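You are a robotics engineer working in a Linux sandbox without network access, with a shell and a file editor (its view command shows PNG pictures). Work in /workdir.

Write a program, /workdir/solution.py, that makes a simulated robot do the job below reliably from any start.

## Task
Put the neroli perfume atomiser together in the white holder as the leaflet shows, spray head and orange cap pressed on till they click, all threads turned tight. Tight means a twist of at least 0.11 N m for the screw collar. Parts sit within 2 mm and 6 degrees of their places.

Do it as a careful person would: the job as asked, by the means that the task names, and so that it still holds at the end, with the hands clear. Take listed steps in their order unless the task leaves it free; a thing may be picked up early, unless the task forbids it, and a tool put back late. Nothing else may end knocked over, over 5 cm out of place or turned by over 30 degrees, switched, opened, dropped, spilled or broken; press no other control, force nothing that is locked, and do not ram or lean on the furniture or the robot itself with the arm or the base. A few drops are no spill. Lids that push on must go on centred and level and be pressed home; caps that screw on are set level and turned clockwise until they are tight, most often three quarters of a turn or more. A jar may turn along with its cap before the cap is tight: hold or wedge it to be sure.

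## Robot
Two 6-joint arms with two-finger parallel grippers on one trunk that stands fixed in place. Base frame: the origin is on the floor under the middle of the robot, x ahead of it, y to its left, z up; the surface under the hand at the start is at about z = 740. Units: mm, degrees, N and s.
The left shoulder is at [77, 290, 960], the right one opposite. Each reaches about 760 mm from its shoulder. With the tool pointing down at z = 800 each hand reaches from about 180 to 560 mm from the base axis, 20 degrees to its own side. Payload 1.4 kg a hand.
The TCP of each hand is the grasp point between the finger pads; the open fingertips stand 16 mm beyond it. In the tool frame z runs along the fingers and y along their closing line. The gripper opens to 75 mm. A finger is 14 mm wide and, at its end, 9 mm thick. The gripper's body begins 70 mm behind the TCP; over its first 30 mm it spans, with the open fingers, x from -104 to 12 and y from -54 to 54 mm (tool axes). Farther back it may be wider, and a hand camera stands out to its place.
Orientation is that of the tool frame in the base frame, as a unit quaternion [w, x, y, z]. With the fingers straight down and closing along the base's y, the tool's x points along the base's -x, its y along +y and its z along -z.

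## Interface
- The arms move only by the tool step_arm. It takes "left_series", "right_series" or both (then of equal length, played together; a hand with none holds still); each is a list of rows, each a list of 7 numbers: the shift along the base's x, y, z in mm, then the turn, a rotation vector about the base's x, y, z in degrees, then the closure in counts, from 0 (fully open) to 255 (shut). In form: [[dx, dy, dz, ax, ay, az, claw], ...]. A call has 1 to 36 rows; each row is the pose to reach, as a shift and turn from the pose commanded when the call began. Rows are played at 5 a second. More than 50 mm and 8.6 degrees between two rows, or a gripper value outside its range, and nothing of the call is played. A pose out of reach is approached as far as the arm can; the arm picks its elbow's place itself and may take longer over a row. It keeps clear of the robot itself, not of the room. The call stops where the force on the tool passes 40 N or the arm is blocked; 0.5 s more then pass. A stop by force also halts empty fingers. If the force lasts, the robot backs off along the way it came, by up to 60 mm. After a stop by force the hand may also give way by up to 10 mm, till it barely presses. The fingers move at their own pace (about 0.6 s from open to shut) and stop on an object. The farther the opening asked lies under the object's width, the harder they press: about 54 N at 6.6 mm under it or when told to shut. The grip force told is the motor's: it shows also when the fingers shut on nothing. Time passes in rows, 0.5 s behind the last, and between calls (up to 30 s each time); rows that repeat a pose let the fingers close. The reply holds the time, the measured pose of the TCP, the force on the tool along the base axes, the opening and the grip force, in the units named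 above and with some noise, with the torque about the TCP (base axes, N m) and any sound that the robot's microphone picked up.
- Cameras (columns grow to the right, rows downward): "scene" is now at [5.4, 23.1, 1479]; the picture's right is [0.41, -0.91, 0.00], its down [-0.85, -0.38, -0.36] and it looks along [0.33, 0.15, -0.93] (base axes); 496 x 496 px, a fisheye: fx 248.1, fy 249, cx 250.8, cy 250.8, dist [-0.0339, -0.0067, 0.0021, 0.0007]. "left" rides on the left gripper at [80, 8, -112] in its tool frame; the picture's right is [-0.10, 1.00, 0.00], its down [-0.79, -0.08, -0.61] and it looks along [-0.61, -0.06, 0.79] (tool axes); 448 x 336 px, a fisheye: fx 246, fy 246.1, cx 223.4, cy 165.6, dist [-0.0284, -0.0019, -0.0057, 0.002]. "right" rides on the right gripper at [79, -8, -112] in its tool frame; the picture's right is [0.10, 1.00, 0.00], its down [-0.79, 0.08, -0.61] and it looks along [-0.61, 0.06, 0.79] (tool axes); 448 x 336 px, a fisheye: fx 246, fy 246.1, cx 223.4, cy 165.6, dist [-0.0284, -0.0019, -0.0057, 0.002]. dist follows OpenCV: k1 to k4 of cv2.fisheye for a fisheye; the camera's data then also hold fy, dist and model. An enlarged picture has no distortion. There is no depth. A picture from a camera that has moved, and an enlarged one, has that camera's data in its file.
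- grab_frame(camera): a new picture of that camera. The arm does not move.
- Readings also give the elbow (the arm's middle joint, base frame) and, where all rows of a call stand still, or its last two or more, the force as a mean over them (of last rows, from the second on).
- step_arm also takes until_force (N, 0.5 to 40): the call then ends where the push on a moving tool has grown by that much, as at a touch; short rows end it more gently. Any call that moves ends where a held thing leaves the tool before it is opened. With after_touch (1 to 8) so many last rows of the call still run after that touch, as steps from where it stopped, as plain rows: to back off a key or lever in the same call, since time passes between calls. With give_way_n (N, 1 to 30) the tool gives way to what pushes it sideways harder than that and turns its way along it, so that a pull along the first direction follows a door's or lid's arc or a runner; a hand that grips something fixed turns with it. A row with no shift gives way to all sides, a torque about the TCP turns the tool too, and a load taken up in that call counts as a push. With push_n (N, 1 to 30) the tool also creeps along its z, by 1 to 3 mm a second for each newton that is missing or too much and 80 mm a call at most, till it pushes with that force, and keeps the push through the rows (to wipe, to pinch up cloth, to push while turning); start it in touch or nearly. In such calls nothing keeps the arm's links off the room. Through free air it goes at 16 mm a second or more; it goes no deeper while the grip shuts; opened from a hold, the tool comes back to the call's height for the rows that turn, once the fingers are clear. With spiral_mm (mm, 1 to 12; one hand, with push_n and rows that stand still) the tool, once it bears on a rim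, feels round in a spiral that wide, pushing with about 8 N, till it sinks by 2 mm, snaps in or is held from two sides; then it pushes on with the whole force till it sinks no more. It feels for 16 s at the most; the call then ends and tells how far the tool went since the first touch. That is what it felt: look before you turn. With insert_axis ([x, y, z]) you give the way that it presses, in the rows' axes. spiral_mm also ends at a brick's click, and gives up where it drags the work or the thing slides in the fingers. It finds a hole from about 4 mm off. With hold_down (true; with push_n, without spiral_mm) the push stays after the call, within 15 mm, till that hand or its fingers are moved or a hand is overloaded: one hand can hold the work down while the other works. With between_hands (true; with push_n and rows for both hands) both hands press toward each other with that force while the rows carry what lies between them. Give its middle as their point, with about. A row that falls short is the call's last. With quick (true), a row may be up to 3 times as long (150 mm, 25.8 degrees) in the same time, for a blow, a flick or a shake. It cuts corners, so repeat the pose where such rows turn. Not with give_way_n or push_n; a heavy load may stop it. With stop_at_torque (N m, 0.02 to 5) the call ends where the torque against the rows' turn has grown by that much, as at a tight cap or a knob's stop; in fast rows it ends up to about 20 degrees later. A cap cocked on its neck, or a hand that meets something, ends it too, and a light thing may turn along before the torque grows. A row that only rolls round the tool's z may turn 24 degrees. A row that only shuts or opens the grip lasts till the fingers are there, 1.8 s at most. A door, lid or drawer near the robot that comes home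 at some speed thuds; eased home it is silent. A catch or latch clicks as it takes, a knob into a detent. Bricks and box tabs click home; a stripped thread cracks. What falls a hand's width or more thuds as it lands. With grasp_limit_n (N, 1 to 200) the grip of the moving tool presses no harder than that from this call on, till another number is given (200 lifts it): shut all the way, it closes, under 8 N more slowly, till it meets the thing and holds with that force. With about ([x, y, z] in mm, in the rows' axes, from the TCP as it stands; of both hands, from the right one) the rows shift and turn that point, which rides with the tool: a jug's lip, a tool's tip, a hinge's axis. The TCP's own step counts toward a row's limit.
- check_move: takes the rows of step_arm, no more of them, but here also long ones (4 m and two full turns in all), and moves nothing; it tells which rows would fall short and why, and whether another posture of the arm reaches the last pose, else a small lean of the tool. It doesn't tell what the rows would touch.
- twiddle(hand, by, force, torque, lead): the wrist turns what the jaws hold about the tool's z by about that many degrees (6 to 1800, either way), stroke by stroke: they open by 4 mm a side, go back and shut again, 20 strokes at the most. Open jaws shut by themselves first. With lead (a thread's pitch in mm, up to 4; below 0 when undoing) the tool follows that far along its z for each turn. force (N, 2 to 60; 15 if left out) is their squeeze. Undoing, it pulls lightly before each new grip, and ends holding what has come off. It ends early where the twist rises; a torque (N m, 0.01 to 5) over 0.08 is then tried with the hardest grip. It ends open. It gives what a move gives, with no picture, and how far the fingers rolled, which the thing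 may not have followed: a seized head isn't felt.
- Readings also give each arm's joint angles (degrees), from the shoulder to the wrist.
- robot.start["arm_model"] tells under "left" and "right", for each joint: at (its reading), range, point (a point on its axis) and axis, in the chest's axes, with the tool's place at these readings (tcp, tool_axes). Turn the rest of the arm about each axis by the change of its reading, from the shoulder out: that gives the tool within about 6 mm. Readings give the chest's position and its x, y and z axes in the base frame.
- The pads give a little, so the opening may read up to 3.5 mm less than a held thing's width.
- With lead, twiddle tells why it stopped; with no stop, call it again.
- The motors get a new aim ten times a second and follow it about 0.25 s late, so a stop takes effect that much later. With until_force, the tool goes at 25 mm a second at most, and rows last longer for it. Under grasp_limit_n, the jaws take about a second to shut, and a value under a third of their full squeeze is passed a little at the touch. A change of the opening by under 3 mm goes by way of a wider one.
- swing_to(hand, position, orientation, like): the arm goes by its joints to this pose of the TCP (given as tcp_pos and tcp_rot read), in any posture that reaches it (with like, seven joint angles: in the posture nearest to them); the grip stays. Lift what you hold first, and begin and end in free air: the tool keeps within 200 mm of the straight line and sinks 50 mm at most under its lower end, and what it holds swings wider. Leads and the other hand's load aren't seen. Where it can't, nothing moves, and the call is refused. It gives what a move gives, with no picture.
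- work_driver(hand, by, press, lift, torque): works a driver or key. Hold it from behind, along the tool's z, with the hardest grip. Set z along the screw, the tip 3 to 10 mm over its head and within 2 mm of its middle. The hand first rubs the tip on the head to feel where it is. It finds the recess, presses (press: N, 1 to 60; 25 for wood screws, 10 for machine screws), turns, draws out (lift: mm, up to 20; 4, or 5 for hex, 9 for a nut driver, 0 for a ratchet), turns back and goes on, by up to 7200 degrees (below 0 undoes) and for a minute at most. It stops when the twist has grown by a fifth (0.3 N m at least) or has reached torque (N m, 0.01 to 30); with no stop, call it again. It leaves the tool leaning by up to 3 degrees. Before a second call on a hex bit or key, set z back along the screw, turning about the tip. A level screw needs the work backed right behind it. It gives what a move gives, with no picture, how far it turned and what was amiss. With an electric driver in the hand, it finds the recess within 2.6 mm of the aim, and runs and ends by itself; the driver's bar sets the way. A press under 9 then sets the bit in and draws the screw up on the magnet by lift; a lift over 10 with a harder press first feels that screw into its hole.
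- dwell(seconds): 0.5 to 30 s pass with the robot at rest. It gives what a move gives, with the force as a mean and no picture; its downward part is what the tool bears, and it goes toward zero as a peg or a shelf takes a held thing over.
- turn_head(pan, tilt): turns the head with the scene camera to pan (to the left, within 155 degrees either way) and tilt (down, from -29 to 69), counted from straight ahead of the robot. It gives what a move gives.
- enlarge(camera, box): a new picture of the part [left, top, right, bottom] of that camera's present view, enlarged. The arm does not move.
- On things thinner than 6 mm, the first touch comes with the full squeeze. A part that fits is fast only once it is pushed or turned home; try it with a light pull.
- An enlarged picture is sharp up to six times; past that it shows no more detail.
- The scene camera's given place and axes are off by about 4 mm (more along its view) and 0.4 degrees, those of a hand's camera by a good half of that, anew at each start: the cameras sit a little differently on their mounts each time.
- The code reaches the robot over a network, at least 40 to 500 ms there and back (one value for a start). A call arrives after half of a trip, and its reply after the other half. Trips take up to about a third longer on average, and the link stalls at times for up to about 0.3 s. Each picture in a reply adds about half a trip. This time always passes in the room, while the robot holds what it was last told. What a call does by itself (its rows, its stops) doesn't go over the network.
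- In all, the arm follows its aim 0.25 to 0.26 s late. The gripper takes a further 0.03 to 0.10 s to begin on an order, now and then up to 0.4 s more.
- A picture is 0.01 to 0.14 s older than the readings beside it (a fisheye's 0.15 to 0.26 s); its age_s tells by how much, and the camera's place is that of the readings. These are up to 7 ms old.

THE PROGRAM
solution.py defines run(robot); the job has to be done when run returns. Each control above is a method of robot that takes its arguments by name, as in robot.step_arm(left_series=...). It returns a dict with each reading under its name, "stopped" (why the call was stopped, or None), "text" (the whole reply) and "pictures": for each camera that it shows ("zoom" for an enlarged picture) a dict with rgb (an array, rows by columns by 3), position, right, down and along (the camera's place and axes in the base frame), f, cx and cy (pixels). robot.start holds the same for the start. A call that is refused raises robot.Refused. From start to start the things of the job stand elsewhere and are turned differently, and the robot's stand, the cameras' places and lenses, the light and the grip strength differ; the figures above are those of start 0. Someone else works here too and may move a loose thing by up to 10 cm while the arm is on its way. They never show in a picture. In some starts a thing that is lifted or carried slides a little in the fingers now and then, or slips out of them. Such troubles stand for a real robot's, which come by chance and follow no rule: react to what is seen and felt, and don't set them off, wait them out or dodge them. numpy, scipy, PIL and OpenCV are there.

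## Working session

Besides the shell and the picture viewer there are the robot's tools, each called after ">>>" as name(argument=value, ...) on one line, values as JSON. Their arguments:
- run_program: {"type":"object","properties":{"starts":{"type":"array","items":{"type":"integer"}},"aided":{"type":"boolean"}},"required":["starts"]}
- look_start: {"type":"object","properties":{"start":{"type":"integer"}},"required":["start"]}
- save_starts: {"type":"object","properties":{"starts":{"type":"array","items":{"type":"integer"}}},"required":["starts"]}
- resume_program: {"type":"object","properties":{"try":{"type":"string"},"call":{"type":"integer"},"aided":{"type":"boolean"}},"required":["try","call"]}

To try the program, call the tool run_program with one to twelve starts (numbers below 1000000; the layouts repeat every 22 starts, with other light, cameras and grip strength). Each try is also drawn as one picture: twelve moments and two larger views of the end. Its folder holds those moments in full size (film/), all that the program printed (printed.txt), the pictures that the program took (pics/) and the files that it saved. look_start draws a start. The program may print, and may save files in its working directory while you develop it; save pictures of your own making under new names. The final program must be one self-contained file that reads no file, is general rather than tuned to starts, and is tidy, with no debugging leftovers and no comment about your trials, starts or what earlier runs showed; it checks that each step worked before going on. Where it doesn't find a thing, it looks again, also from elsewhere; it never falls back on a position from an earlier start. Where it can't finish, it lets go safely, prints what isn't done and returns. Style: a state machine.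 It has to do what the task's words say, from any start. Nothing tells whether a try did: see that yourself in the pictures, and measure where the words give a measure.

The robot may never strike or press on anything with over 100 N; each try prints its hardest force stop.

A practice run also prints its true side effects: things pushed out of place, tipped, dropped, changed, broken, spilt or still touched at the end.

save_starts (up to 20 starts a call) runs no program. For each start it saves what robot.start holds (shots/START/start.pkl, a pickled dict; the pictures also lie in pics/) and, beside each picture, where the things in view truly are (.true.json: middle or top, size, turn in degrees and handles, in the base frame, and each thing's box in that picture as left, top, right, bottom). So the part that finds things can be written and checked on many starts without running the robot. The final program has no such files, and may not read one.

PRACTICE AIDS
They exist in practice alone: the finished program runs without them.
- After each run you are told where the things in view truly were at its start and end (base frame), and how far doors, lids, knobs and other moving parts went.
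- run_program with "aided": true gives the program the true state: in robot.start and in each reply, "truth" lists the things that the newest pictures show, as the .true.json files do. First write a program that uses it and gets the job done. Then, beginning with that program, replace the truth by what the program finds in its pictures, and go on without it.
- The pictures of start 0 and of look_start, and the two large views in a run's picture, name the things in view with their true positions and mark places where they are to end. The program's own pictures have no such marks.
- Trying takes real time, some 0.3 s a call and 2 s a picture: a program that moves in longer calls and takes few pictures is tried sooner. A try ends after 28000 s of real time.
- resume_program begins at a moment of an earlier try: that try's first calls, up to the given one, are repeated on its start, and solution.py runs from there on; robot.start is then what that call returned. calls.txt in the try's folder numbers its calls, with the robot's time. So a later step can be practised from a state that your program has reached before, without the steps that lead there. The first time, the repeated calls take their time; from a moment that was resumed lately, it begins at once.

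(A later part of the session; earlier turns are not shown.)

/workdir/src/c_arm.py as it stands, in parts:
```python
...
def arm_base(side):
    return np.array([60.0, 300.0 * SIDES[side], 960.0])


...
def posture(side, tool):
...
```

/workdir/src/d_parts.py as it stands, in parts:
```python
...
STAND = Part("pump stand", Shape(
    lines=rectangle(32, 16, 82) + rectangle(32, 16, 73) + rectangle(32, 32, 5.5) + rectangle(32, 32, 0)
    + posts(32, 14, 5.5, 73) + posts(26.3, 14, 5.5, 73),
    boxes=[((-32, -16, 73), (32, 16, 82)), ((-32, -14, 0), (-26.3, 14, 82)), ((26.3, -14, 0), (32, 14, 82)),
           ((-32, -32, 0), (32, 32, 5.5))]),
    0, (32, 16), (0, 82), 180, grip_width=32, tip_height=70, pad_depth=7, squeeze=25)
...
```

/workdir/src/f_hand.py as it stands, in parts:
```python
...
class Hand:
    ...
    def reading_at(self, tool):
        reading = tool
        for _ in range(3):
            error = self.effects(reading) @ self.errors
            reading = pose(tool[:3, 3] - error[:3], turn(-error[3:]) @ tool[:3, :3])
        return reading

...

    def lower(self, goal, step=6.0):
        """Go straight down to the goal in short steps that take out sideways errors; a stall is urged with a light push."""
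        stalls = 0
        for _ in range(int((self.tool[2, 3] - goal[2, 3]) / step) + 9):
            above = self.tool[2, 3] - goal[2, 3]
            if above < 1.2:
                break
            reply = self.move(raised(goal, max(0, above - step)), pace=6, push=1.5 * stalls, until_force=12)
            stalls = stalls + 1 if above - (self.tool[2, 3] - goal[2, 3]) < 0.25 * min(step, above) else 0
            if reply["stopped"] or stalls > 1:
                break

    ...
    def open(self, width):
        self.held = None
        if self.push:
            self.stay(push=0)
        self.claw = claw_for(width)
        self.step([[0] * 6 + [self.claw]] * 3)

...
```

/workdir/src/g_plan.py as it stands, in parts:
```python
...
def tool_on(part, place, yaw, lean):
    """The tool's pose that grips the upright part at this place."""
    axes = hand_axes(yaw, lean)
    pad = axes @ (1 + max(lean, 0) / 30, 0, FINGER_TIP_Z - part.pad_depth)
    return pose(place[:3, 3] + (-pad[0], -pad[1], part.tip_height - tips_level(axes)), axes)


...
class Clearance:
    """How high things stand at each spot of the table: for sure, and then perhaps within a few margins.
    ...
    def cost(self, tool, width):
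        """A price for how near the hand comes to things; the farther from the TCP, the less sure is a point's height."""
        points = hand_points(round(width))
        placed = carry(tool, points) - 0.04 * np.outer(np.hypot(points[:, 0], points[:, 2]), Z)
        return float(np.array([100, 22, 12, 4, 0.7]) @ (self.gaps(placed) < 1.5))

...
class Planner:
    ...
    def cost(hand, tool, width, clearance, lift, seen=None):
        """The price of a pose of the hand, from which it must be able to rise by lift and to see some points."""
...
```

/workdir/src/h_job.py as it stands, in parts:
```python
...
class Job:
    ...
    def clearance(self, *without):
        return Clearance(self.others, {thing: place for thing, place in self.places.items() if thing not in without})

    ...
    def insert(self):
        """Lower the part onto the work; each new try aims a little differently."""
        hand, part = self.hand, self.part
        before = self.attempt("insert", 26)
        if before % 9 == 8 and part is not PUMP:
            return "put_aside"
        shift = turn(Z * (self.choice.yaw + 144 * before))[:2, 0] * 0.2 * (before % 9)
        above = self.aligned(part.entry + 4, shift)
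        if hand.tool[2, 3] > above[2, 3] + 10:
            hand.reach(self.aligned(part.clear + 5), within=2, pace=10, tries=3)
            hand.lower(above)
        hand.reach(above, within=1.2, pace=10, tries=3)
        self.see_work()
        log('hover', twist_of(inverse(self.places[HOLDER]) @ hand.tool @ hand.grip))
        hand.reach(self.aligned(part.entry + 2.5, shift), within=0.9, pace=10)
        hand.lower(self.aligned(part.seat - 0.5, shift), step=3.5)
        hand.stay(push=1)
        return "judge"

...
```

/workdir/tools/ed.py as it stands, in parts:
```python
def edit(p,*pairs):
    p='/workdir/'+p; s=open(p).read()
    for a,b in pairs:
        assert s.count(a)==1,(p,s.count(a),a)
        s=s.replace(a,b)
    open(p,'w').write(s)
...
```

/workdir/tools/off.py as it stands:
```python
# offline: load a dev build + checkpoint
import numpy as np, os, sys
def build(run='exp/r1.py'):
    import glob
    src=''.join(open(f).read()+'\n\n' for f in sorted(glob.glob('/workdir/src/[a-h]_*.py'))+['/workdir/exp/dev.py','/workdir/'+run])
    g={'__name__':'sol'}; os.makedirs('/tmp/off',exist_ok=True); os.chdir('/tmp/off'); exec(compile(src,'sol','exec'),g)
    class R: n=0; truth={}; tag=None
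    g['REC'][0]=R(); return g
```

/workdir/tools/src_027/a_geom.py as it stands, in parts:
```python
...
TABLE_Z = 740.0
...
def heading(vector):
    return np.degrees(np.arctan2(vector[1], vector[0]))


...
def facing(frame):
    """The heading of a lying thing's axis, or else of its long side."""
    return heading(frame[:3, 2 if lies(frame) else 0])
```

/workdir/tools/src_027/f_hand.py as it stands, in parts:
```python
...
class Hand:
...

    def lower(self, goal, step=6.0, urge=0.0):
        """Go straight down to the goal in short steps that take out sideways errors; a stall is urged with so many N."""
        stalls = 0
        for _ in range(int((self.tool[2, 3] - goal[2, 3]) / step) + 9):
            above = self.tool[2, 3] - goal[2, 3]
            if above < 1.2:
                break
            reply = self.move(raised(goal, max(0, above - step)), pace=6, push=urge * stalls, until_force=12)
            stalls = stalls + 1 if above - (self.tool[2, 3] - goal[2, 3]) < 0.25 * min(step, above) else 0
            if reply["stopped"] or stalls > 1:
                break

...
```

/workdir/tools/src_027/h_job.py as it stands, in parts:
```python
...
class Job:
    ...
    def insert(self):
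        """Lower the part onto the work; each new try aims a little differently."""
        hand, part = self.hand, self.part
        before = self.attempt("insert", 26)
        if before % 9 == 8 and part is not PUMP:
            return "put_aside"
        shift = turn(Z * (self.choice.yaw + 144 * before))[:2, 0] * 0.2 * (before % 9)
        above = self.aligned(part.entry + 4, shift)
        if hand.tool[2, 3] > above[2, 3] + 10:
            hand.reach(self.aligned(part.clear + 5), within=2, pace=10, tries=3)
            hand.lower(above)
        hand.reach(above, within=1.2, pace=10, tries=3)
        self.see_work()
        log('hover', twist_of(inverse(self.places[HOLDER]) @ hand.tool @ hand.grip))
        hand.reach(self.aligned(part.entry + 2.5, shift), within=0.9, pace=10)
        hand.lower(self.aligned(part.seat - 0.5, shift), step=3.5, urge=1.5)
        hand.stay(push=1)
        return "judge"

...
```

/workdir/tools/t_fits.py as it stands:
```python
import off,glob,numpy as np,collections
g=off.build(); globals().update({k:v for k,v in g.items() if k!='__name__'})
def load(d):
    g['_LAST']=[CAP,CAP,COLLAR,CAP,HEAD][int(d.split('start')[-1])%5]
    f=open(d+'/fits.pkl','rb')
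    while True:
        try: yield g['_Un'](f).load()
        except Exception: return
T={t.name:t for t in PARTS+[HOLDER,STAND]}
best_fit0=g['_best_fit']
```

View /workdir/runs/037_start266/film.png

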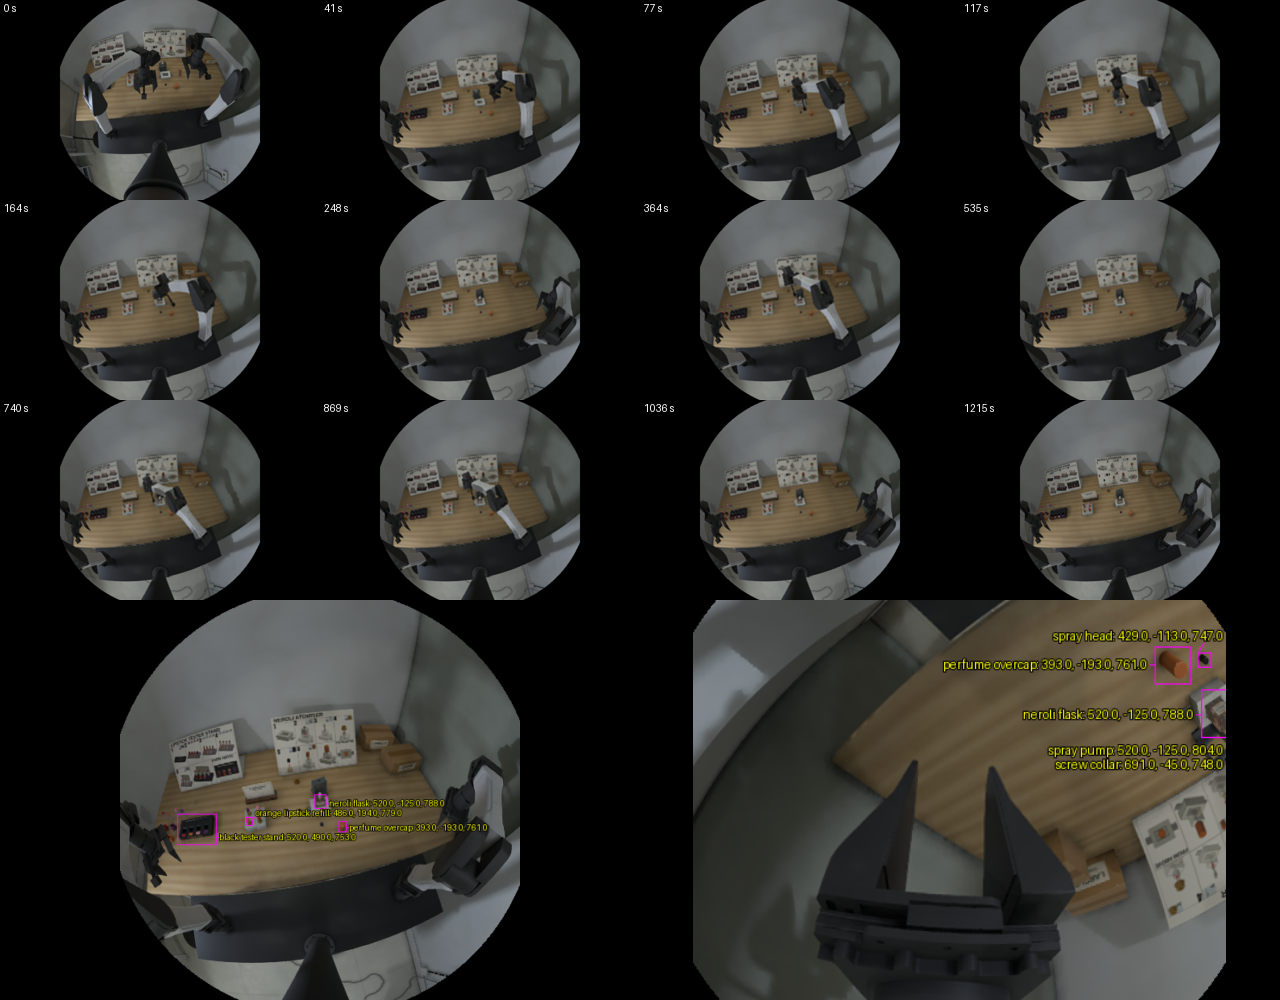

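```bash
cd /workdir && cat tools/t_plan2.py | head -40; for r in 036_start222 037_start244 037_start266; do echo $r; ls runs/$r/ck_*; grep -n "^plan\|^clearing\|locate pump stand" runs/$r/log.txt | cut -c1-200 | head -14; done
```

```text
# plans for saved situations: t_plan2.py run:start:n ...
from t_fits import *
import sys,time
for a in sys.argv[1:]:
    run,s,n=a.split(':'); d=f'/workdir/runs/{run}_start{s}'; g['_LAST']=[CAP,CAP,COLLAR,CAP,HEAD][int(s)%5]
    f=min(glob.glob(d+'/ck_*_plan.pk'),key=lambda f:abs(int(f.split('ck_')[1].split('_')[0])-int(n)))
    job=g['restore'](f); part=job.part; place=job.places[part]
    for h in job.hands: h.shunned.clear()
    for step in range(4):
        t0=time.time(); p=job.planner().best(place)
        if p is None: print(a,'none'); break
        held=inverse(tool_for(part,place,p.grip))@place
        print(a,part.name,carry(place,part.middle).round(),'tilt',round(tilt_of(place)),'->',round(p.cost,1),p.hand.side,tuple(p.grip),round(p.yaw),round(p.lean),p.spot,f'{time.time()-t0:.0f}s')
        if p.spot is None: break
        R=hand_axes(p.yaw,p.lean)@held[:3,:3]; t=tilt_of(pose((0,0,0),R)); aim=min((0,90,180),key=lambda x:abs(x-t))
        if part is COLLAR and aim==90: aim=101
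        ax=np.cross(Z,R[:,2]); R=(turn(unit(ax)*(aim-t))@R) if np.linalg.norm(ax)>1e-6 else R
        place=job.places[part]=part.resting(R,p.spot)
036_start222
runs/036_start222/ck_028_plan.pk
runs/036_start222/ck_093_plan.pk
runs/036_start222/ck_161_plan.pk
runs/036_start222/ck_191_plan.pk
runs/036_start222/ck_221_plan.pk
runs/036_start222/ck_252_plan.pk
runs/036_start222/ck_287_plan.pk
runs/036_start222/ck_335_plan.pk
runs/036_start222/ck_361_plan.pk
runs/036_start222/ck_470_plan.pk
runs/036_start222/ck_519_plan.pk
6:  23 locate pump stand at [ 608. -112.] -> (array([ 610.8, -109.1,  781. ]), 103, 0) 0.86 ([604.0, -110.0, 781.0], -77.0, 0)
13:plan (np.float64(5.127926890979492), 'right', Grip(yaw=270, lean=29, shallow=False, hold=0), np.float64(0.039340628380330145), np.float64(29.0), None) tilt 0.0
80:  85 locate pump stand at [ 610.8 -109.1] -> (array([ 611., -109.,  781.]), 103, 0) 0.86 ([604.0, -110.0, 781.0], -77.0, 0)
86:plan (np.float64(5.858390883874449), 'right', Grip(yaw=276, lean=35, shallow=False, hold=0), 24, np.float64(35.0), None) tilt 0.0
158:  154 locate pump stand at [ 610.4 -109.5] -> (array([ 611., -109.,  781.]), 103, 0) 0.87 ([604.0, -110.0, 781.0], -77.0, 0)
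163:plan (np.float64(158.9061577412995), 'right', Grip(yaw=12, lean=51, shallow=False, hold=0), np.float64(34.99202019855867), np.float64(42.0), array([460., -20.])) tilt 0.0
192:  184 locate pump stand at [ 611. -109.] -> (array([ 610.9, -109.2,  781. ]), 103, 0) 0.87 ([603.0, -111.0, 781.0], -77.0, 0)
198:plan (np.float64(159.9482165718345), 'right', Grip(yaw=0, lean=51, shallow=False, hold=0), np.float64(34.99202019855867), np.float64(42.0), array([460., -20.])) tilt 0.0
228:  214 locate pump stand at [ 610.9 -109.2] -> (array([ 609.1, -110.2,  781. ]), 105, 0) 0.86 ([602.0, -112.0, 781.0], -75.0, 0)
234:plan (np.float64(159.93489559590628), 'right', Grip(yaw=0, lean=51, shallow=False, hold=0), np.float64(34.99202019855867), np.float64(42.0), array([460., -20.])) tilt 0.0
265:  245 locate pump stand at [ 609.1 -110.2] -> (array([ 608. , -110.6,  781. ]), 106, 0) 0.86 ([601.0, -112.0, 781.0], -74.0, 0)
271:plan (np.float64(159.9235187837203), 'right', Grip(yaw=0, lean=51, shallow=False, hold=0), np.float64(34.99202019855867), np.float64(42.0), array([460., -20.])) tilt 0.0
306:  280 locate pump stand at [ 608.  -110.6] -> (array([ 605. , -111.9,  781. ]), 108, 0) 0.87 ([598.0, -113.0, 781.0], -72.0, 0)
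312:plan (np.float64(159.9207936993558), 'right', Grip(yaw=0, lean=51, shallow=False, hold=0), np.float64(34.99202019855867), np.float64(42.0), array([460., -20.])) tilt 0.0
037_start244
runs/037_start244/ck_024_plan.pk
runs/037_start244/ck_089_plan.pk
runs/037_start244/ck_168_plan.pk
runs/037_start244/ck_203_plan.pk
runs/037_start244/ck_238_plan.pk
runs/037_start244/ck_271_plan.pk
runs/037_start244/ck_304_plan.pk
runs/037_start244/ck_326_plan.pk
runs/037_start244/ck_347_plan.pk
runs/037_start244/ck_374_plan.pk
runs/037_start244/ck_511_plan.pk
runs/037_start244/ck_542_plan.pk
runs/037_start244/ck_575_plan.pk
runs/037_start244/ck_609_plan.pk
runs/037_start244/ck_642_plan.pk
runs/037_start244/ck_674_plan.pk
6:  19 locate pump stand at [ 620. -110.] -> (array([ 622.2, -109.8,  781. ]), 104, 0) 0.78 ([604.0, -110.0, 781.0], -77.0, 0)
13:plan (np.float64(5.289580873230374), 'right', Grip(yaw=90, lean=29, shallow=False, hold=0), np.float64(360.19858752327406), np.float64(29.0), None) tilt 0.0
80:  81 locate pump stand at [ 622.2 -109.8] -> (array([ 621.9, -109.8,  781. ]), 103, 0) 0.75 ([604.0, -110.0, 781.0], -77.0, 0)
86:plan (np.float64(7.95546474922263), 'right', Grip(yaw=276, lean=40, shallow=False, hold=0), 24, np.float64(40.0), None) tilt 0.0
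169:  161 locate pump stand at [ 621.5 -111.3] -> (array([ 621. , -109.9,  781. ]), 104, 0) 0.77 ([603.0, -111.0, 781.0], -77.0, 0)
174:plan (np.float64(160.89034315899573), 'right', Grip(yaw=24, lean=51, shallow=False, hold=0), np.float64(34.99202019855867), np.float64(42.0), array([460., -20.])) tilt 0.0
208:  196 locate pump stand at [ 621.  -109.9] -> (array([ 625.6, -108.4,  781. ]), 101, 0) 0.74 ([607.0, -109.0, 781.0], -79.0, 0)
214:plan (np.float64(161.07374769012156), 'right', Grip(yaw=24, lean=51, shallow=False, hold=0), np.float64(34.99202019855867), np.float64(42.0), array([460., -20.])) tilt 0.0
249:  231 locate pump stand at [ 625.6 -108.4] -> (array([ 626.8, -108. ,  781. ]), 101, 0) 0.76 ([608.0, -109.0, 781.0], -79.0, 0)
255:plan (np.float64(161.0761560409161), 'right', Grip(yaw=24, lean=51, shallow=False, hold=0), np.float64(34.99202019855867), np.float64(42.0), array([460., -20.])) tilt 0.0
288:  264 locate pump stand at [ 626.8 -108. ] -> (array([ 627.1, -107.8,  781. ]), 101, 0) 0.75 ([608.0, -109.0, 781.0], -79.0, 0)
294:plan (np.float64(161.08046147662037), 'right', Grip(yaw=24, lean=51, shallow=False, hold=0), np.float64(34.99202019855867), np.float64(42.0), array([460., -20.])) tilt 0.0
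327:  297 locate pump stand at [ 627.1 -107.8] -> (array([ 627.1, -107.7,  781. ]), 101, 0) 0.76 ([608.0, -109.0, 781.0], -79.0, 0)
333:plan (np.float64(161.0706982711138), 'right', Grip(yaw=24, lean=51, shallow=False, hold=0), np.float64(34.99202019855867), np.float64(42.0), array([460., -20.])) tilt 0.0
037_start266
runs/037_start266/ck_022_plan.pk
runs/037_start266/ck_086_plan.pk
runs/037_start266/ck_165_plan.pk
runs/037_start266/ck_210_plan.pk
runs/037_start266/ck_243_plan.pk
runs/037_start266/ck_280_plan.pk
runs/037_start266/ck_315_plan.pk
runs/037_start266/ck_353_plan.pk
runs/037_start266/ck_389_plan.pk
runs/037_start266/ck_423_plan.pk
runs/037_start266/ck_459_plan.pk
runs/037_start266/ck_494_plan.pk
runs/037_start266/ck_529_plan.pk
runs/037_start266/ck_564_plan.pk
runs/037_start266/ck_601_plan.pk
runs/037_start266/ck_635_plan.pk
runs/037_start266/ck_668_plan.pk
runs/037_start266/ck_705_plan.pk
6:  17 locate pump stand at [ 610. -104.] -> (array([ 611.5, -104.1,  781. ]), 103, 0) 0.82 ([604.0, -110.0, 781.0], -77.0, 0)
13:plan (np.float64(5.072500085976392), 'right', Grip(yaw=270, lean=29, shallow=False, hold=0), np.float64(-0.29446824229520985), np.float64(29.0), None) tilt 0.0
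79:  78 locate pump stand at [ 611.5 -104.1] -> (array([ 611.3, -104.1,  781. ]), 103, 0) 0.81 ([604.0, -110.0, 781.0], -77.0, 0)
85:plan (np.float64(6.124044360970297), 'right', Grip(yaw=276, lean=35, shallow=False, hold=0), 24, np.float64(35.0), None) tilt 0.0
168:  158 locate pump stand at [ 610.9 -106.5] -> (array([ 611.1, -104.3,  781. ]), 103, 0) 0.82 ([603.0, -111.0, 781.0], -77.0, 0)
173:plan (np.float64(160.67840549505536), 'right', Grip(yaw=12, lean=51, shallow=False, hold=0), np.float64(34.99202019855867), np.float64(42.0), array([460., -20.])) tilt 0.0
174:clearing pump stand 70.51889815121879 right Grip(yaw=270, lean=40, shallow=False, hold=0) 373.2273745626171 40 [ 611.5 -136.1]
217:  203 locate pump stand at [ 611.6 -134.7] -> (array([ 612.8, -134.4,  781. ]), 103, 0) 0.80 ([605.0, -141.0, 781.0], -76.0, 0)
222:plan (np.float64(66.48763025486919), 'right', Grip(yaw=6, lean=51, shallow=False, hold=0), np.float64(34.99202019855867), np.float64(42.0), array([460., -20.])) tilt 0.0
254:  236 locate pump stand at [ 612.8 -134.4] -> (array([ 612.8, -134.4,  781. ]), 103, 0) 0.80 ([605.0, -141.0, 781.0], -76.0, 0)
260:plan (np.float64(74.15926905388717), 'right', Grip(yaw=6, lean=51, shallow=False, hold=0), np.float64(34.99202019855867), np.float64(42.0), array([460., -20.])) tilt 0.0
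297:  273 locate pump stand at [ 612.8 -134.4] -> (array([ 612.8, -134.4,  781. ]), 103, 0) 0.81 ([605.0, -141.0, 781.0], -76.0, 0)
303:plan (np.float64(80.16986140952935), 'right', Grip(yaw=6, lean=51, shallow=False, hold=0), np.float64(34.99202019855867), np.float64(42.0), array([460., -20.])) tilt 0.0
338:  308 locate pump stand at [ 612.8 -134.4] -> (array([ 612.8, -134.4,  781. ]), 103, 0) 0.80 ([605.0, -141.0, 781.0], -76.0, 0)
```

```bash
cd /workdir && cat tools/t_fits.py | head -30; cat src/d_parts.py; for r in 017_start2 023_start68 029_start156; do echo $r; grep -n "^plan\|^clearing" runs/$r/log.txt | sed 's/np.float64//g' | cut -c1-200 | sed -n 3,6p; done; cat runs/032_start178/printed.txt
```

```text
import off,glob,numpy as np,collections
g=off.build(); globals().update({k:v for k,v in g.items() if k!='__name__'})
def load(d):
    g['_LAST']=[CAP,CAP,COLLAR,CAP,HEAD][int(d.split('start')[-1])%5]
    f=open(d+'/fits.pkl','rb')
    while True:
        try: yield g['_Un'](f).load()
        except Exception: return
T={t.name:t for t in PARTS+[HOLDER,STAND]}
best_fit0=g['_best_fit']
# ---------------------------------------------------------------- the things, measured in mm

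def hull_planes(points):
    return np.unique(ConvexHull(points).equations.round(6), axis=0)


def label_lines(half_width, y, low, high):
    x = np.copysign(half_width, y)
    corners = [(x, y, low), (-x, y, low), (-x, y, high), (x, y, high)]
    return [(corners[k], corners[(k + 1) % 4]) for k in range(4)]


class Thing:
    """A thing's shape, its origin's height over the table, and its half size and span of heights from there.

    A thing that tapers has that share of its size at each of some heights.
    """

    def __init__(self, name, shape, foot, half_size, span, period=None, taper=None):
        self.name, self.shape, self.foot = name, shape, foot
        self.half_size, self.span, self.period = half_size, span, period
        self.taper = taper or dict.fromkeys(span, 1)
        self.middle = Z * np.average(list(self.taper), weights=np.square(list(self.taper.values())))

    def corners(self):
        x, y = self.half_size
        if self.period:
            outline = [(x, y), (-x, y), (-x, -y), (x, -y)]
        else:
            outline = [(x * np.cos(a), x * np.sin(a)) for a in np.radians(np.arange(0, 360, 30))]
        return np.array([(share * u, share * v, z) for z, share in self.taper.items() for u, v in outline])

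    def levels(self, place):
        """The heights of its lowest and its highest point."""
        heights = carry(place, self.corners())[:, 2]
        return heights.min(), heights.max()

    def resting(self, rotation, spot, level=TABLE_Z):
        """Its pose, turned like this, with its middle over the spot and its lowest point on that level."""
        place = pose(np.r_[spot[:2], 0] - rotation @ self.middle, rotation)
        return raised(place, level - self.levels(place)[0])


class Part(Thing):
    """A thing that the hands take.

    The fingertips grip it tip_height over its origin, with its axis pad_depth behind them; when it has fallen over,
    they grip it at one of the holds along its axis. It falls over when tilted by more than tipping. The other heights
    are those of its origin over the holder: where it clears the work, where it enters a close fit, under which it has
    entered that, and where it sits.
    """

    def __init__(self, *thing, grip_width, tip_height, pad_depth, squeeze, holds=(), tipping=0, taper=None,
                 clear=0, entry=0, caught=0, seat=0):
        super().__init__(*thing, taper=taper)
        self.grip_width, self.tip_height, self.pad_depth = grip_width, tip_height, pad_depth
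        self.squeeze, self.holds, self.tipping = squeeze, holds, tipping
        self.clear, self.entry, self.caught, self.seat = clear, entry, caught, seat


HOLDER = Thing("white holder", Shape(
    lines=rectangle(42, 34.1, 0) + rectangle(24.5, 17.4, 0) + posts(42, 34.1, -27.4, 0) + rectangle(42, 34.1, -27.4),
    boxes=[((-42, -34.1, -27.4), (42, 34.1, 0)), ((-64, -11, -27.4), (64, 11, -23.4))]), 27.4, (42, 34), (-27.4, 0), 180)
STAND = Part("pump stand", Shape(
    lines=rectangle(32, 16, 82) + rectangle(32, 16, 73) + rectangle(32, 32, 5.5) + rectangle(32, 32, 0)
    + posts(32, 14, 5.5, 73) + posts(26.3, 14, 5.5, 73),
    boxes=[((-32, -16, 73), (32, 16, 82)), ((-32, -14, 0), (-26.3, 14, 82)), ((26.3, -14, 0), (32, 14, 82)),
           ((-32, -32, 0), (32, 32, 5.5))]),
    0, (32, 16), (0, 82), 180, grip_width=32, tip_height=70, pad_depth=7, squeeze=25)
FLASK = Part("flask", Shape(
    borders=label_lines(15.3, -15.1, 29.6, 52.5) + label_lines(15.3, 15.1, 29.6, 52.5),
    rounded=[((-22.1, -15, -1.1), (22.1, 15, 66), 3.7)], rings=[(80.9, 8.5), (80.9, 6.7)], walls=[(67, 80, 8.65)],
    boxes=[((-20.8, -13.7, 0.3), (20.8, 13.7, 64.7)), ((-18, -15, 4), (18, 15, 61))], drums=[(64, 80.9, 8.45)]),
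    0, (22, 15), (0, 81), 180,
    grip_width=44, tip_height=33, pad_depth=14, squeeze=35, holds=(42, 56, 24), tipping=22,
    clear=0, entry=0, caught=-15, seat=-20)
PUMP = Part("pump", Shape(
    rings=[(0.6, 8), (12.4, 5.85), (18.5, 1.75), (-69, 1.2)],
    walls=[(1.5, 12, 6.05), (13, 18.3, 1.95), (-14, -1, 4.7), (-68, -23, 1.2)],
    drums=[(0.5, 0.6, 8), (0, 12.4, 5.85), (0, 18.5, 1.75), (-15, 0, 4.7), (-69, 0, 1.2)]), 82, (8, 8), (-69, 19),
    grip_width=12, tip_height=5, pad_depth=4.5, squeeze=30, holds=(9,), taper={-69: 0.2, 0: 1, 12.4: 0.8, 19: 0.25},
    clear=130, entry=78, caught=65, seat=61)
COLLAR = Part("collar", Shape(
    rings=[(0, 9.6), (0, 14.2), (1.5, 14.2), (15.4, 11.6), (15.4, 6.6)], walls=[(2, 15.4, 11.6)],
    drums=[(0, 1.5, 14.2), (0, 15.4, 11.6)]), 0, (14, 14), (0, 15.4),
    grip_width=23, tip_height=6.5, pad_depth=4.5, squeeze=28, holds=(10,), tipping=62, taper={0: 1, 15.4: 0.85},
    clear=80, entry=66, caught=61, seat=51)
HEAD = Part("spray head", Shape(
    rings=[(0, 3.6), (0, 7.1), (13.6, 6.85)], walls=[(0, 13, 7.1)], drums=[(0, 13.6, 6.85), (0, 13, 7.1)]), 0, (7, 7), (0, 14),
    grip_width=14, tip_height=4, pad_depth=5, squeeze=40, holds=(9,), tipping=44,
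    clear=80, entry=80, caught=81, seat=75)
CAP = Part("orange cap", Shape(
    rings=[(0, 11.8), (0, 13.05), (0, 14.95), (42.4, 14.6)], walls=[(0, 41.5, 14.95)], drums=[(0, 42.4, 14.6), (0, 41.5, 14.95)]),
    0, (15, 15), (0, 42.6),
    grip_width=30, tip_height=18, pad_depth=12, squeeze=40, holds=(25,), tipping=34,
    clear=90, entry=67.3, caught=61, seat=53.3)
PARTS = [FLASK, PUMP, COLLAR, HEAD, CAP]
# The tilt of the parts whose axis is not level when they lie on the table.
LYING_TILT = {PUMP: 85, COLLAR: 101}

# A finger in the tool frame, by levels: z, its far edge's x, its thickness. Its near edge runs straight.
FINGER_LEVELS = [(16.0, -7.7, 3.2), (-11.4, -32.4, 8.0), (-33.1, -52.0, 17.1), (-62.0, -100.0, 28.0)]
FINGER_NEAR_X, FINGER_TIP_Z = 5.7, 16.0
# How far a finger's far edge may touch things, by levels: z and x.
FINGER_REACH = [(-60.0, -104.0), (-45.0, -90.0), (-17.0, -60.0), (3.5, -34.0), (16.0, -7.7)]


def finger_solid(sign):
    corners = [[(x, sign * y, z) for x in (far, FINGER_NEAR_X) for y in (0.4, thick)] for z, far, thick in FINGER_LEVELS]
    return Shape(hulls=[hull_planes(a + b) for a, b in zip(corners, corners[1:])])


FINGER_SOLIDS = {sign: finger_solid(sign) for sign in (-1, 1)}
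PALM = Shape(boxes=[((-104, -43, -100), (12, 43, -66))])


def finger_outline(width):
    """The outline of the open fingers as the hand's camera sees it."""
    lines = []
    for sign in (-1, 1):
        def at(x, out, z):
            return x, sign * (width / 2 + out), z
        lines += [(at(5.67, 3.46, 14.48), at(5.67, 8.05, -11.43)), (at(5.67, 8.05, -11.43), at(5.67, 17.12, -33.14)),
                  (at(5.67, 1.00, 15.98), at(5.67, 2.85, 15.98)), (at(4.65, 0.48, 15.98), at(-7.74, 0.48, 15.98)),
                  (at(-9.59, 0.48, 13.93), at(-44.61, 2.51, -24.98))]
    return Shape(lines=lines)


@functools.lru_cache(maxsize=None)
def hand_points(width):
    """Points on the outside of the fingers, the palm and the camera, in the tool frame."""
    points = []
    heights, _, thicknesses = np.array(FINGER_LEVELS[::-1]).T
    for z in np.r_[np.arange(16, 4, -2.5), np.arange(3.5, -63, -4), -72]:
        far, thick = np.interp(z, *np.array(FINGER_REACH).T), max(np.interp(z, heights, thicknesses), 8)
        for x in np.linspace(far, FINGER_NEAR_X, int((FINGER_NEAR_X - far) / 14) + 2):
            points += [(x, sign * (width / 2 + out), z) for sign in (-1, 1) for out in (0, thick)]
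    points += [(x, y, z) for x in np.linspace(-104, 12, 8) for y in np.linspace(-43, 43, 7) for z in (-70, -85, -100)]
    points += [(x, 0, -118) for x in (20, 35, 50, 65)]
    points += [(x, y, z) for x, z in ((70, -120), (88, -106), (102, -124)) for y in (-20, -7, 7, 20)]
    return np.array(points, float)


017_start2
163:plan ((160.43191165268465), 'right', Grip(yaw=6, lean=51, shallow=False), (34.99202019855867), (50.0), array([460., -20.])) tilt 0.0
164:clearing ((22.55270607913897), 'right', Grip(yaw=270, lean=35, shallow=False), (373.4020136580137), 35, array([ 614.1, -136.5,  740. ]))
206:plan ((31.465677093465523), 'right', Grip(yaw=0, lean=51, shallow=False), (34.99202019855867), (50.0), array([460., -20.])) tilt 0.0
207:clearing None
023_start68
161:plan ((156.78766616064726), 'right', Grip(yaw=12, lean=51, shallow=False), (34.99202019855867), (50.0), array([460., -20.])) tilt 0.0
162:clearing ((14.686083725265775), 'right', Grip(yaw=270, lean=35, shallow=False), (372.89039179725324), 35, array([ 606.1, -144.6,  740. ]))
214:plan ((23.39209851689819), 'right', Grip(yaw=0, lean=51, shallow=False), (34.99202019855867), (50.0), array([460., -20.])) tilt 0.0
215:clearing None
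029_start156
166:plan ((157.08851793637749), 'right', Grip(yaw=12, lean=51, shallow=False, hold=0), (34.99202019855867), (42.0), array([460., -20.])) tilt 0.0
167:clearing pump stand 28.168416916495524 right Grip(yaw=270, lean=35, shallow=False, hold=0) 373.5126911591872 35 [ 606.8 -141. ]
216:plan ((24.335455072452792), 'right', Grip(yaw=0, lean=51, shallow=False, hold=0), (34.99202019855867), (42.0), array([460., -20.])) tilt 0.0
275:plan ((2.335528748302483), 'right', Grip(yaw=36, lean=22, shallow=False, hold=0), 24, (22.0), None) tilt 0.0
Done: the atomiser is put together.
```

```bash
cd /workdir && cat > tools/t_far.py <<'E'
from t_fits import *
import sys,time
for a in sys.argv[1:]:
    run,s,n=a.split(':'); d=f'/workdir/runs/{run}_start{s}'
    f=min(glob.glob(d+'/ck_*_plan.pk'),key=lambda f:abs(int(f.split('ck_')[1].split('_')[0])-int(n)))
    job=g['restore'](f); part=job.part; place=job.places[part]
    print(a,{t.name:(p[:3,3].round(),round(facing(p))) for t,p in job.places.items()})
    full=job.clearance(part); nost=job.clearance(part,STAND); bare=Clearance(np.full_like(job.others,TABLE_Z),{})
    for h in job.hands:
        for lean in (45,51,55,58):
            row=[]
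            b=round(heading(place[:3,3]-arm_base(h.side)))
            for yaw in range(b-36,b+37,6):
                t=tool_on(part,place,yaw,lean)
                row.append(f'{yaw}:{posture(h.side,t).room:.0f}/{posture(h.side,h.reading_at(t)).room:.0f}({full.cost(t,37):.0f},{nost.cost(t,37):.0f})')
            print(h.side[0],lean,f'bare {bare.cost(t,37):.0f}',*row)
E
tools/py tools/t_far.py 036:222:161 037:244:168 037:266:165 029:156:166
```

```text
036:222:161 {'white holder': (array([ 527., -124.,  767.]), 90), 'pump stand': (array([ 611., -109.,  740.]), 103), 'flask': (array([ 527., -124.,  748.]), 90), 'pump': (array([ 527., -124.,  830.]), 90), 'collar': (array([699., -44., 740.]), 0), 'spray head': (array([ 435., -112.,  740.]), 0), 'orange cap': (array([ 399., -193.,  740.]), 0)}
l 45 bare 0 -64:-71/-71(39,39) -58:-63/-63(39,39) -52:-56/-56(39,39) -46:-51/-51(39,39) -40:-47/-47(1,1) -34:-45/-45(1,1) -28:-44/-44(1,0) -22:-45/-45(5,0) -16:-47/-47(5,0) -10:-51/-51(139,0) -4:-57/-57(139,0) 2:-64/-64(139,0) 8:-72/-72(139,1)
l 51 bare 0 -64:-54/-54(139,139) -58:-44/-44(139,139) -52:-37/-37(139,139) -46:-31/-31(17,17) -40:-26/-26(1,1) -34:-24/-24(0,0) -28:-23/-23(1,0) -22:-24/-24(5,0) -16:-27/-27(17,0) -10:-31/-31(39,0) -4:-37/-37(139,0) 2:-45/-45(139,5) 8:-55/-55(139,139)
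l 55 bare 139 -64:-43/-43(139,139) -58:-33/-33(139,139) -52:-25/-25(139,139) -46:-18/-18(139,139) -40:-14/-14(139,139) -34:-11/-11(139,139) -28:-10/-10(139,139) -22:-11/-11(139,139) -16:-14/-14(139,139) -10:-19/-19(139,139) -4:-26/-26(139,139) 2:-34/-34(139,139) 8:-44/-44(139,139)
l 58 bare 139 -64:-36/-36(139,139) -58:-25/-25(139,139) -52:-17/-17(139,139) -46:-10/-10(139,139) -40:-5/-5(139,139) -34:-3/-3(139,139) -28:-2/-2(139,139) -22:-3/-3(139,139) -16:-6/-6(139,139) -10:-11/-11(139,139) -4:-17/-17(139,139) 2:-26/-26(139,139) 8:-37/-37(139,139)
r 45 bare 0 -14:-35/-23(17,0) -8:-26/-15(139,0) -2:-19/-8(139,0) 4:-14/-3(139,0) 10:-10/1(139,5) 16:-8/3(139,39) 22:-7/4(139,39) 28:-8/3(139,139) 34:-10/0(139,5) 40:-14/-4(139,1) 46:-20/-9(139,1) 52:-27/-17(139,5) 58:-35/-25(139,5)
r 51 bare 0 -14:-17/-6(17,0) -8:-8/4(139,0) -2:0/11(139,0) 4:6/17(139,17) 10:11/22(139,139) 16:13/24(139,139) 22:14/25(139,139) 28:13/24(139,139) 34:10/21(139,139) 40:6/16(139,139) 46:-0/10(139,5) 52:-8/2(139,1) 58:-18/-8(139,1)
r 55 bare 139 -14:-7/5(139,139) -8:4/15(139,139) -2:12/23(139,139) 4:18/30(139,139) 10:23/34(139,139) 16:26/37(139,139) 22:27/37(139,139) 28:26/36(139,139) 34:23/33(139,139) 40:18/29(139,139) 46:12/22(139,139) 52:3/13(139,139) 58:-7/3(139,139)
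r 58 bare 139 -14:1/12(139,139) -8:11/23(139,139) -2:20/31(139,139) 4:27/38(139,139) 10:31/43(139,139) 16:34/45(139,139) 22:35/46(139,139) 28:34/45(139,139) 34:31/42(139,139) 40:26/37(139,139) 46:20/30(139,139) 52:11/21(139,139) 58:0/10(139,139)
037:244:168 {'white holder': (array([ 537., -125.,  767.]), 90), 'pump stand': (array([ 621., -110.,  740.]), 104), 'flask': (array([ 537., -125.,  748.]), 90), 'pump': (array([ 537., -125.,  829.]), 90), 'collar': (array([712., -43., 740.]), 0), 'spray head': (array([ 444., -113.,  740.]), 0), 'orange cap': (array([ 407., -195.,  740.]), 0)}
l 45 bare 0 -64:-84/-84(39,39) -58:-75/-75(17,17) -52:-68/-68(17,17) -46:-63/-63(5,5) -40:-59/-59(1,1) -34:-57/-57(0,0) -28:-56/-56(1,0) -22:-56/-56(1,0) -16:-59/-59(5,0) -10:-62/-62(17,0) -4:-68/-68(139,0) 2:-75/-75(139,0) 8:-83/-83(139,1)
l 51 bare 0 -64:-66/-66(139,139) -58:-57/-57(139,139) -52:-49/-49(139,139) -46:-43/-43(39,39) -40:-38/-38(1,1) -34:-36/-36(0,0) -28:-35/-35(1,0) -22:-36/-36(1,0) -16:-38/-38(5,0) -10:-42/-42(17,0) -4:-48/-48(139,0) 2:-56/-56(139,1) 8:-65/-65(139,139)
l 55 bare 139 -64:-56/-56(139,139) -58:-45/-45(139,139) -52:-37/-37(139,139) -46:-31/-31(139,139) -40:-26/-26(139,139) -34:-23/-23(139,139) -28:-22/-22(139,139) -22:-23/-23(139,139) -16:-26/-26(139,139) -10:-30/-30(139,139) -4:-36/-36(139,139) 2:-45/-45(139,139) 8:-55/-55(139,139)
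l 58 bare 139 -64:-48/-48(139,139) -58:-38/-38(139,139) -52:-29/-29(139,139) -46:-22/-22(139,139) -40:-17/-17(139,139) -34:-14/-14(139,139) -28:-13/-13(139,139) -22:-14/-14(139,139) -16:-17/-17(139,139) -10:-22/-22(139,139) -4:-28/-28(139,139) 2:-37/-37(139,139) 8:-47/-47(139,139)
r 45 bare 0 -15:-48/-29(5,0) -9:-40/-20(17,0) -3:-33/-13(139,0) 3:-27/-7(139,0) 9:-23/-3(139,1) 15:-21/-1(17,17) 21:-20/0(139,5) 27:-20/-1(139,17) 33:-23/-3(139,5) 39:-26/-7(139,1) 45:-32/-12(139,1) 51:-38/-19(139,1) 57:-47/-27(139,1)
r 51 bare 0 -15:-31/-12(5,0) -9:-21/-2(39,0) -3:-13/6(139,0) 3:-7/13(139,5) 9:-3/17(139,139) 15:0/20(139,139) 21:1/21(139,139) 27:1/20(139,139) 33:-2/18(139,139) 39:-6/14(139,139) 45:-12/8(139,5) 51:-20/-0(139,1) 57:-29/-10(139,0)
r 55 bare 139 -15:-20/-1(139,139) -9:-10/10(139,139) -3:-2/18(139,139) 3:5/25(139,139) 9:10/30(139,139) 15:13/33(139,139) 21:14/34(139,139) 27:13/33(139,139) 33:10/30(139,139) 39:6/26(139,139) 45:-0/20(139,139) 51:-8/11(139,139) 57:-19/1(139,139)
r 58 bare 139 -15:-13/6(139,139) -9:-2/17(139,139) -3:7/26(139,139) 3:13/33(139,139) 9:18/38(139,139) 15:21/41(139,139) 21:23/42(139,139) 27:22/42(139,139) 33:19/39(139,139) 39:14/34(139,139) 45:8/28(139,139) 51:-1/19(139,139) 57:-11/9(139,139)
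037:266:165 {'white holder': (array([ 527., -119.,  767.]), 90), 'pump stand': (array([ 611., -104.,  740.]), 103), 'flask': (array([ 527., -119.,  748.]), 90), 'pump': (array([ 527., -119.,  829.]), 90), 'collar': (array([700., -39., 740.]), 0), 'spray head': (array([ 435., -107.,  740.]), 0), 'orange cap': (array([ 398., -187.,  740.]), 0)}
l 45 bare 0 -64:-71/-71(139,139) -58:-63/-63(39,39) -52:-56/-56(39,39) -46:-50/-50(39,39) -40:-46/-46(1,1) -34:-44/-44(0,0) -28:-43/-43(1,0) -22:-44/-44(5,0) -16:-46/-46(5,0) -10:-50/-50(39,0) -4:-55/-55(139,0) 2:-62/-62(139,0) 8:-71/-71(139,1)
l 51 bare 0 -64:-54/-54(139,139) -58:-44/-44(139,139) -52:-36/-36(139,139) -46:-30/-30(17,17) -40:-26/-26(1,1) -34:-23/-23(0,0) -28:-22/-22(1,0) -22:-23/-23(5,0) -16:-26/-26(17,0) -10:-30/-30(17,0) -4:-36/-36(139,0) 2:-44/-44(139,1) 8:-53/-53(139,139)
l 55 bare 139 -64:-43/-43(139,139) -58:-33/-33(139,139) -52:-24/-24(139,139) -46:-18/-18(139,139) -40:-13/-13(139,139) -34:-11/-11(139,139) -28:-10/-10(139,139) -22:-11/-11(139,139) -16:-13/-13(139,139) -10:-18/-18(139,139) -4:-24/-24(139,139) 2:-32/-32(139,139) 8:-43/-43(139,139)
l 58 bare 139 -64:-35/-35(139,139) -58:-25/-25(139,139) -52:-16/-16(139,139) -46:-10/-10(139,139) -40:-5/-5(139,139) -34:-2/-2(139,139) -28:-1/-1(139,139) -22:-2/-2(139,139) -16:-5/-5(139,139) -10:-9/-9(139,139) -4:-16/-16(139,139) 2:-25/-25(139,139) 8:-35/-35(139,139)
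r 45 bare 0 -14:-38/-25(5,0) -8:-30/-16(139,0) -2:-23/-10(139,0) 4:-17/-5(139,0) 10:-13/-1(139,5) 16:-11/1(139,17) 22:-10/2(139,17) 28:-11/1(139,39) 34:-13/-2(139,5) 40:-17/-6(139,1) 46:-22/-12(139,1) 52:-29/-19(139,1) 58:-38/-28(139,1)
r 51 bare 0 -14:-21/-7(17,0) -8:-11/2(39,0) -2:-3/10(139,1) 4:3/16(139,5) 10:7/20(139,139) 16:10/22(139,139) 22:11/23(139,139) 28:10/22(139,139) 34:7/19(139,139) 40:3/14(139,139) 46:-3/8(139,5) 52:-11/-1(139,1) 58:-20/-11(139,1)
r 55 bare 139 -14:-10/4(139,139) -8:-0/14(139,139) -2:8/22(139,139) 4:15/28(139,139) 10:20/33(139,139) 16:22/35(139,139) 22:23/36(139,139) 28:23/34(139,139) 34:20/31(139,139) 40:15/26(139,139) 46:9/20(139,139) 52:0/11(139,139) 58:-10/0(139,139)
r 58 bare 139 -14:-3/11(139,139) -8:8/22(139,139) -2:16/30(139,139) 4:23/37(139,139) 10:28/41(139,139) 16:31/44(139,139) 22:32/44(139,139) 28:31/43(139,139) 34:28/40(139,139) 40:23/35(139,139) 46:17/28(139,139) 52:8/19(139,139) 58:-2/8(139,139)
029:156:166 {'white holder': (array([ 523., -124.,  767.]), 90), 'pump stand': (array([ 607., -109.,  740.]), 104), 'flask': (array([ 523., -124.,  748.]), 90), 'pump': (array([ 523., -124.,  830.]), 90), 'collar': (array([694., -44., 740.]), 0), 'spray head': (array([ 432., -112.,  740.]), 0), 'orange cap': (array([ 397., -192.,  740.]), 0)}
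l 45 bare 0 -64:-67/-67(139,139) -58:-59/-59(139,139) -52:-52/-52(39,39) -46:-47/-47(17,17) -40:-43/-43(1,1) -34:-41/-41(1,1) -28:-40/-40(1,0) -22:-41/-41(5,0) -16:-44/-44(5,0) -10:-48/-48(139,0) -4:-53/-53(139,0) 2:-60/-60(139,0) 8:-69/-69(139,1)
l 51 bare 0 -64:-50/-50(139,139) -58:-40/-40(139,139) -52:-33/-33(139,139) -46:-27/-27(17,17) -40:-22/-22(1,1) -34:-20/-20(0,0) -28:-19/-19(1,0) -22:-20/-20(5,0) -16:-23/-23(17,0) -10:-27/-27(17,0) -4:-34/-34(139,0) 2:-42/-42(139,5) 8:-51/-51(139,139)
l 55 bare 139 -64:-39/-39(139,139) -58:-29/-29(139,139) -52:-21/-21(139,139) -46:-14/-14(139,139) -40:-10/-10(139,139) -34:-7/-7(139,139) -28:-7/-7(139,139) -22:-8/-8(139,139) -16:-11/-11(139,139) -10:-15/-15(139,139) -4:-22/-22(139,139) 2:-30/-30(139,139) 8:-41/-41(139,139)
l 58 bare 139 -64:-31/-31(139,139) -58:-21/-21(139,139) -52:-13/-13(139,139) -46:-6/-6(139,139) -40:-1/-1(139,139) -34:1/1(139,139) -28:2/2(139,139) -22:1/1(139,139) -16:-2/-2(139,139) -10:-7/-7(139,139) -4:-14/-14(139,139) 2:-23/-23(139,139) 8:-33/-33(139,139)
r 45 bare 0 -14:-31/-23(17,0) -8:-22/-15(139,0) -2:-15/-8(139,0) 4:-10/-3(139,0) 10:-6/1(139,5) 16:-3/3(139,39) 22:-3/4(139,39) 28:-3/3(139,139) 34:-6/0(139,5) 40:-10/-4(139,1) 46:-15/-9(139,1) 52:-22/-16(139,1) 58:-31/-25(139,1)
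r 51 bare 0 -14:-13/-6(17,0) -8:-3/4(139,0) -2:4/12(139,1) 4:11/18(139,17) 10:15/22(139,139) 16:18/24(139,139) 22:18/25(139,139) 28:18/24(139,139) 34:15/21(139,139) 40:10/17(139,139) 46:4/10(139,17) 52:-4/2(139,1) 58:-13/-8(139,1)
r 55 bare 139 -14:-2/5(139,139) -8:8/15(139,139) -2:16/23(139,139) 4:23/30(139,139) 10:27/34(139,139) 16:30/37(139,139) 22:31/38(139,139) 28:30/37(139,139) 34:27/34(139,139) 40:23/29(139,139) 46:16/22(139,139) 52:8/14(139,139) 58:-3/3(139,139)
r 58 bare 139 -14:5/12(139,139) -8:16/23(139,139) -2:24/31(139,139) 4:31/38(139,139) 10:36/43(139,139) 16:39/46(139,139) 22:40/46(139,139) 28:39/45(139,139) 34:36/42(139,139) 40:31/37(139,139) 46:24/30(139,139) 52:15/22(139,139) 58:5/11(139,139)
```

```bash
cd /workdir && tools/py - <<'E'
from ed import *
edit('src/f_hand.py',
 ('def lower(self, goal, step=6.0):','def lower(self, goal, step=6.0, urge=0.0):'),
 ('a stall is urged with a light push."""','a stall is urged with so many N."""'),
 ('push=1.5 * stalls','push=urge * stalls'))
s=open('src/h_job.py').read(); print(s.count('step=3.5)')); open('src/h_job.py','w').write(s.replace('step=3.5)','step=3.5, urge=1.5)'))
E
grep -n "posture(\|eased(\|way_up(\|view_pose(\|posture_cost(" src/*.py exp/*.py tools/*.py | grep -v "^tools/final_\|^tools/t_far" | cut -c1-190
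```

```text
2
src/c_arm.py:23:def posture(side, tool):
src/c_arm.py:45:def eased(side, tool, then=lambda tool: tool):
src/c_arm.py:53:            if posture(side, options[-1]).room > 10:
src/c_arm.py:55:    return max(options, key=lambda option: posture(side, option).room)
src/c_arm.py:58:def way_up(side, tool, height):
src/c_arm.py:60:    straight = itertools.takewhile(lambda rise: posture(side, raised(tool, rise)).room > 4, np.linspace(0, height, 9))
src/c_arm.py:62:    return [raised(tool, rise), raised(tool, rise) if rise == height else eased(side, raised(tool, height))]
src/c_arm.py:68:    points = [arm_base(side) - 80 * Z, *posture(side, tool).points[1:5], *carry(tool, [(-50, 0, -80), (50, 0, -100), (0, 0, -25)])]
src/c_arm.py:74:    points, axes, *_ = posture(side, tool)
src/c_arm.py:79:    points, axes, *_ = posture(side, tool)
src/f_hand.py:37:        first, *between, last = (posture(side, tool) for tool in sweep(side, start, end, np.linspace(0, 1, 9)))
src/f_hand.py:205:            self.move(way_up(self.side, start, min(height, done + (10 if done < 5 else 24)))[1], pace=8)
src/g_plan.py:117:def posture_cost(side, tools):
src/g_plan.py:118:    room = min(posture(side, tool).room for tool in tools)
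src/g_plan.py:122:def view_pose(side, tool):
src/g_plan.py:124:    return eased(side, tool, lambda view: view @ pose(Z * max(CARRY_Z + 20 - view[2, 3], 40) / view[2, 2]))
src/g_plan.py:160:        cost = posture_cost(hand.side, [tool, raised(tool, lift)]) + (askew / 70) ** 2
src/g_plan.py:162:            cost += min(posture_cost(hand.side, [raised(tool, max(lift, CARRY_Z - tool[2, 3]))]), 8) / 2
src/g_plan.py:322:        return view_pose(hand.side, min(tools, key=lambda tool: self.cost(hand, tool, 73, self.at_work, 60, rim)))
src/g_plan.py:327:        return eased(hand.side, pose(np.r_[target[:2], CARRY_Z + 60] - turn(Z * yaw) @ (120, 0, 0), hand_axes(yaw, 15)))
src/g_plan.py:335:        if posture(hand.side, hand.reading_at(tool)).room < 14 or clearance.cost(tool, 40) > 10:
src/h_job.py:117:            up, down = (way_up(hand.side, tool, max(0, level - tool[2, 3])) for tool in (start, goal))
src/h_job.py:376:        self.travel(view_pose(hand.side, tool_for(part, planned, grip)), within=10)
exp/r2.py:8:        if posture(hand.side,t)[2]<10: continue
exp/r4.py:26:        c=clear.cost(tool,75)+100*(posture(hand.side,tool)[2]<12)+3*max(0,angle_between(tool[:3,2],-Z)-52)
exp/r5.py:14:            print(lean,side,'n',n.round(2).tolist(),'h %.1f model %.1f'%(t[2,3]-TABLE_Z,(hand_points(44)@n).max()),'F',hand.force,'T',(t[:3,:3].T@hand.torque*1000).round(),'room
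```

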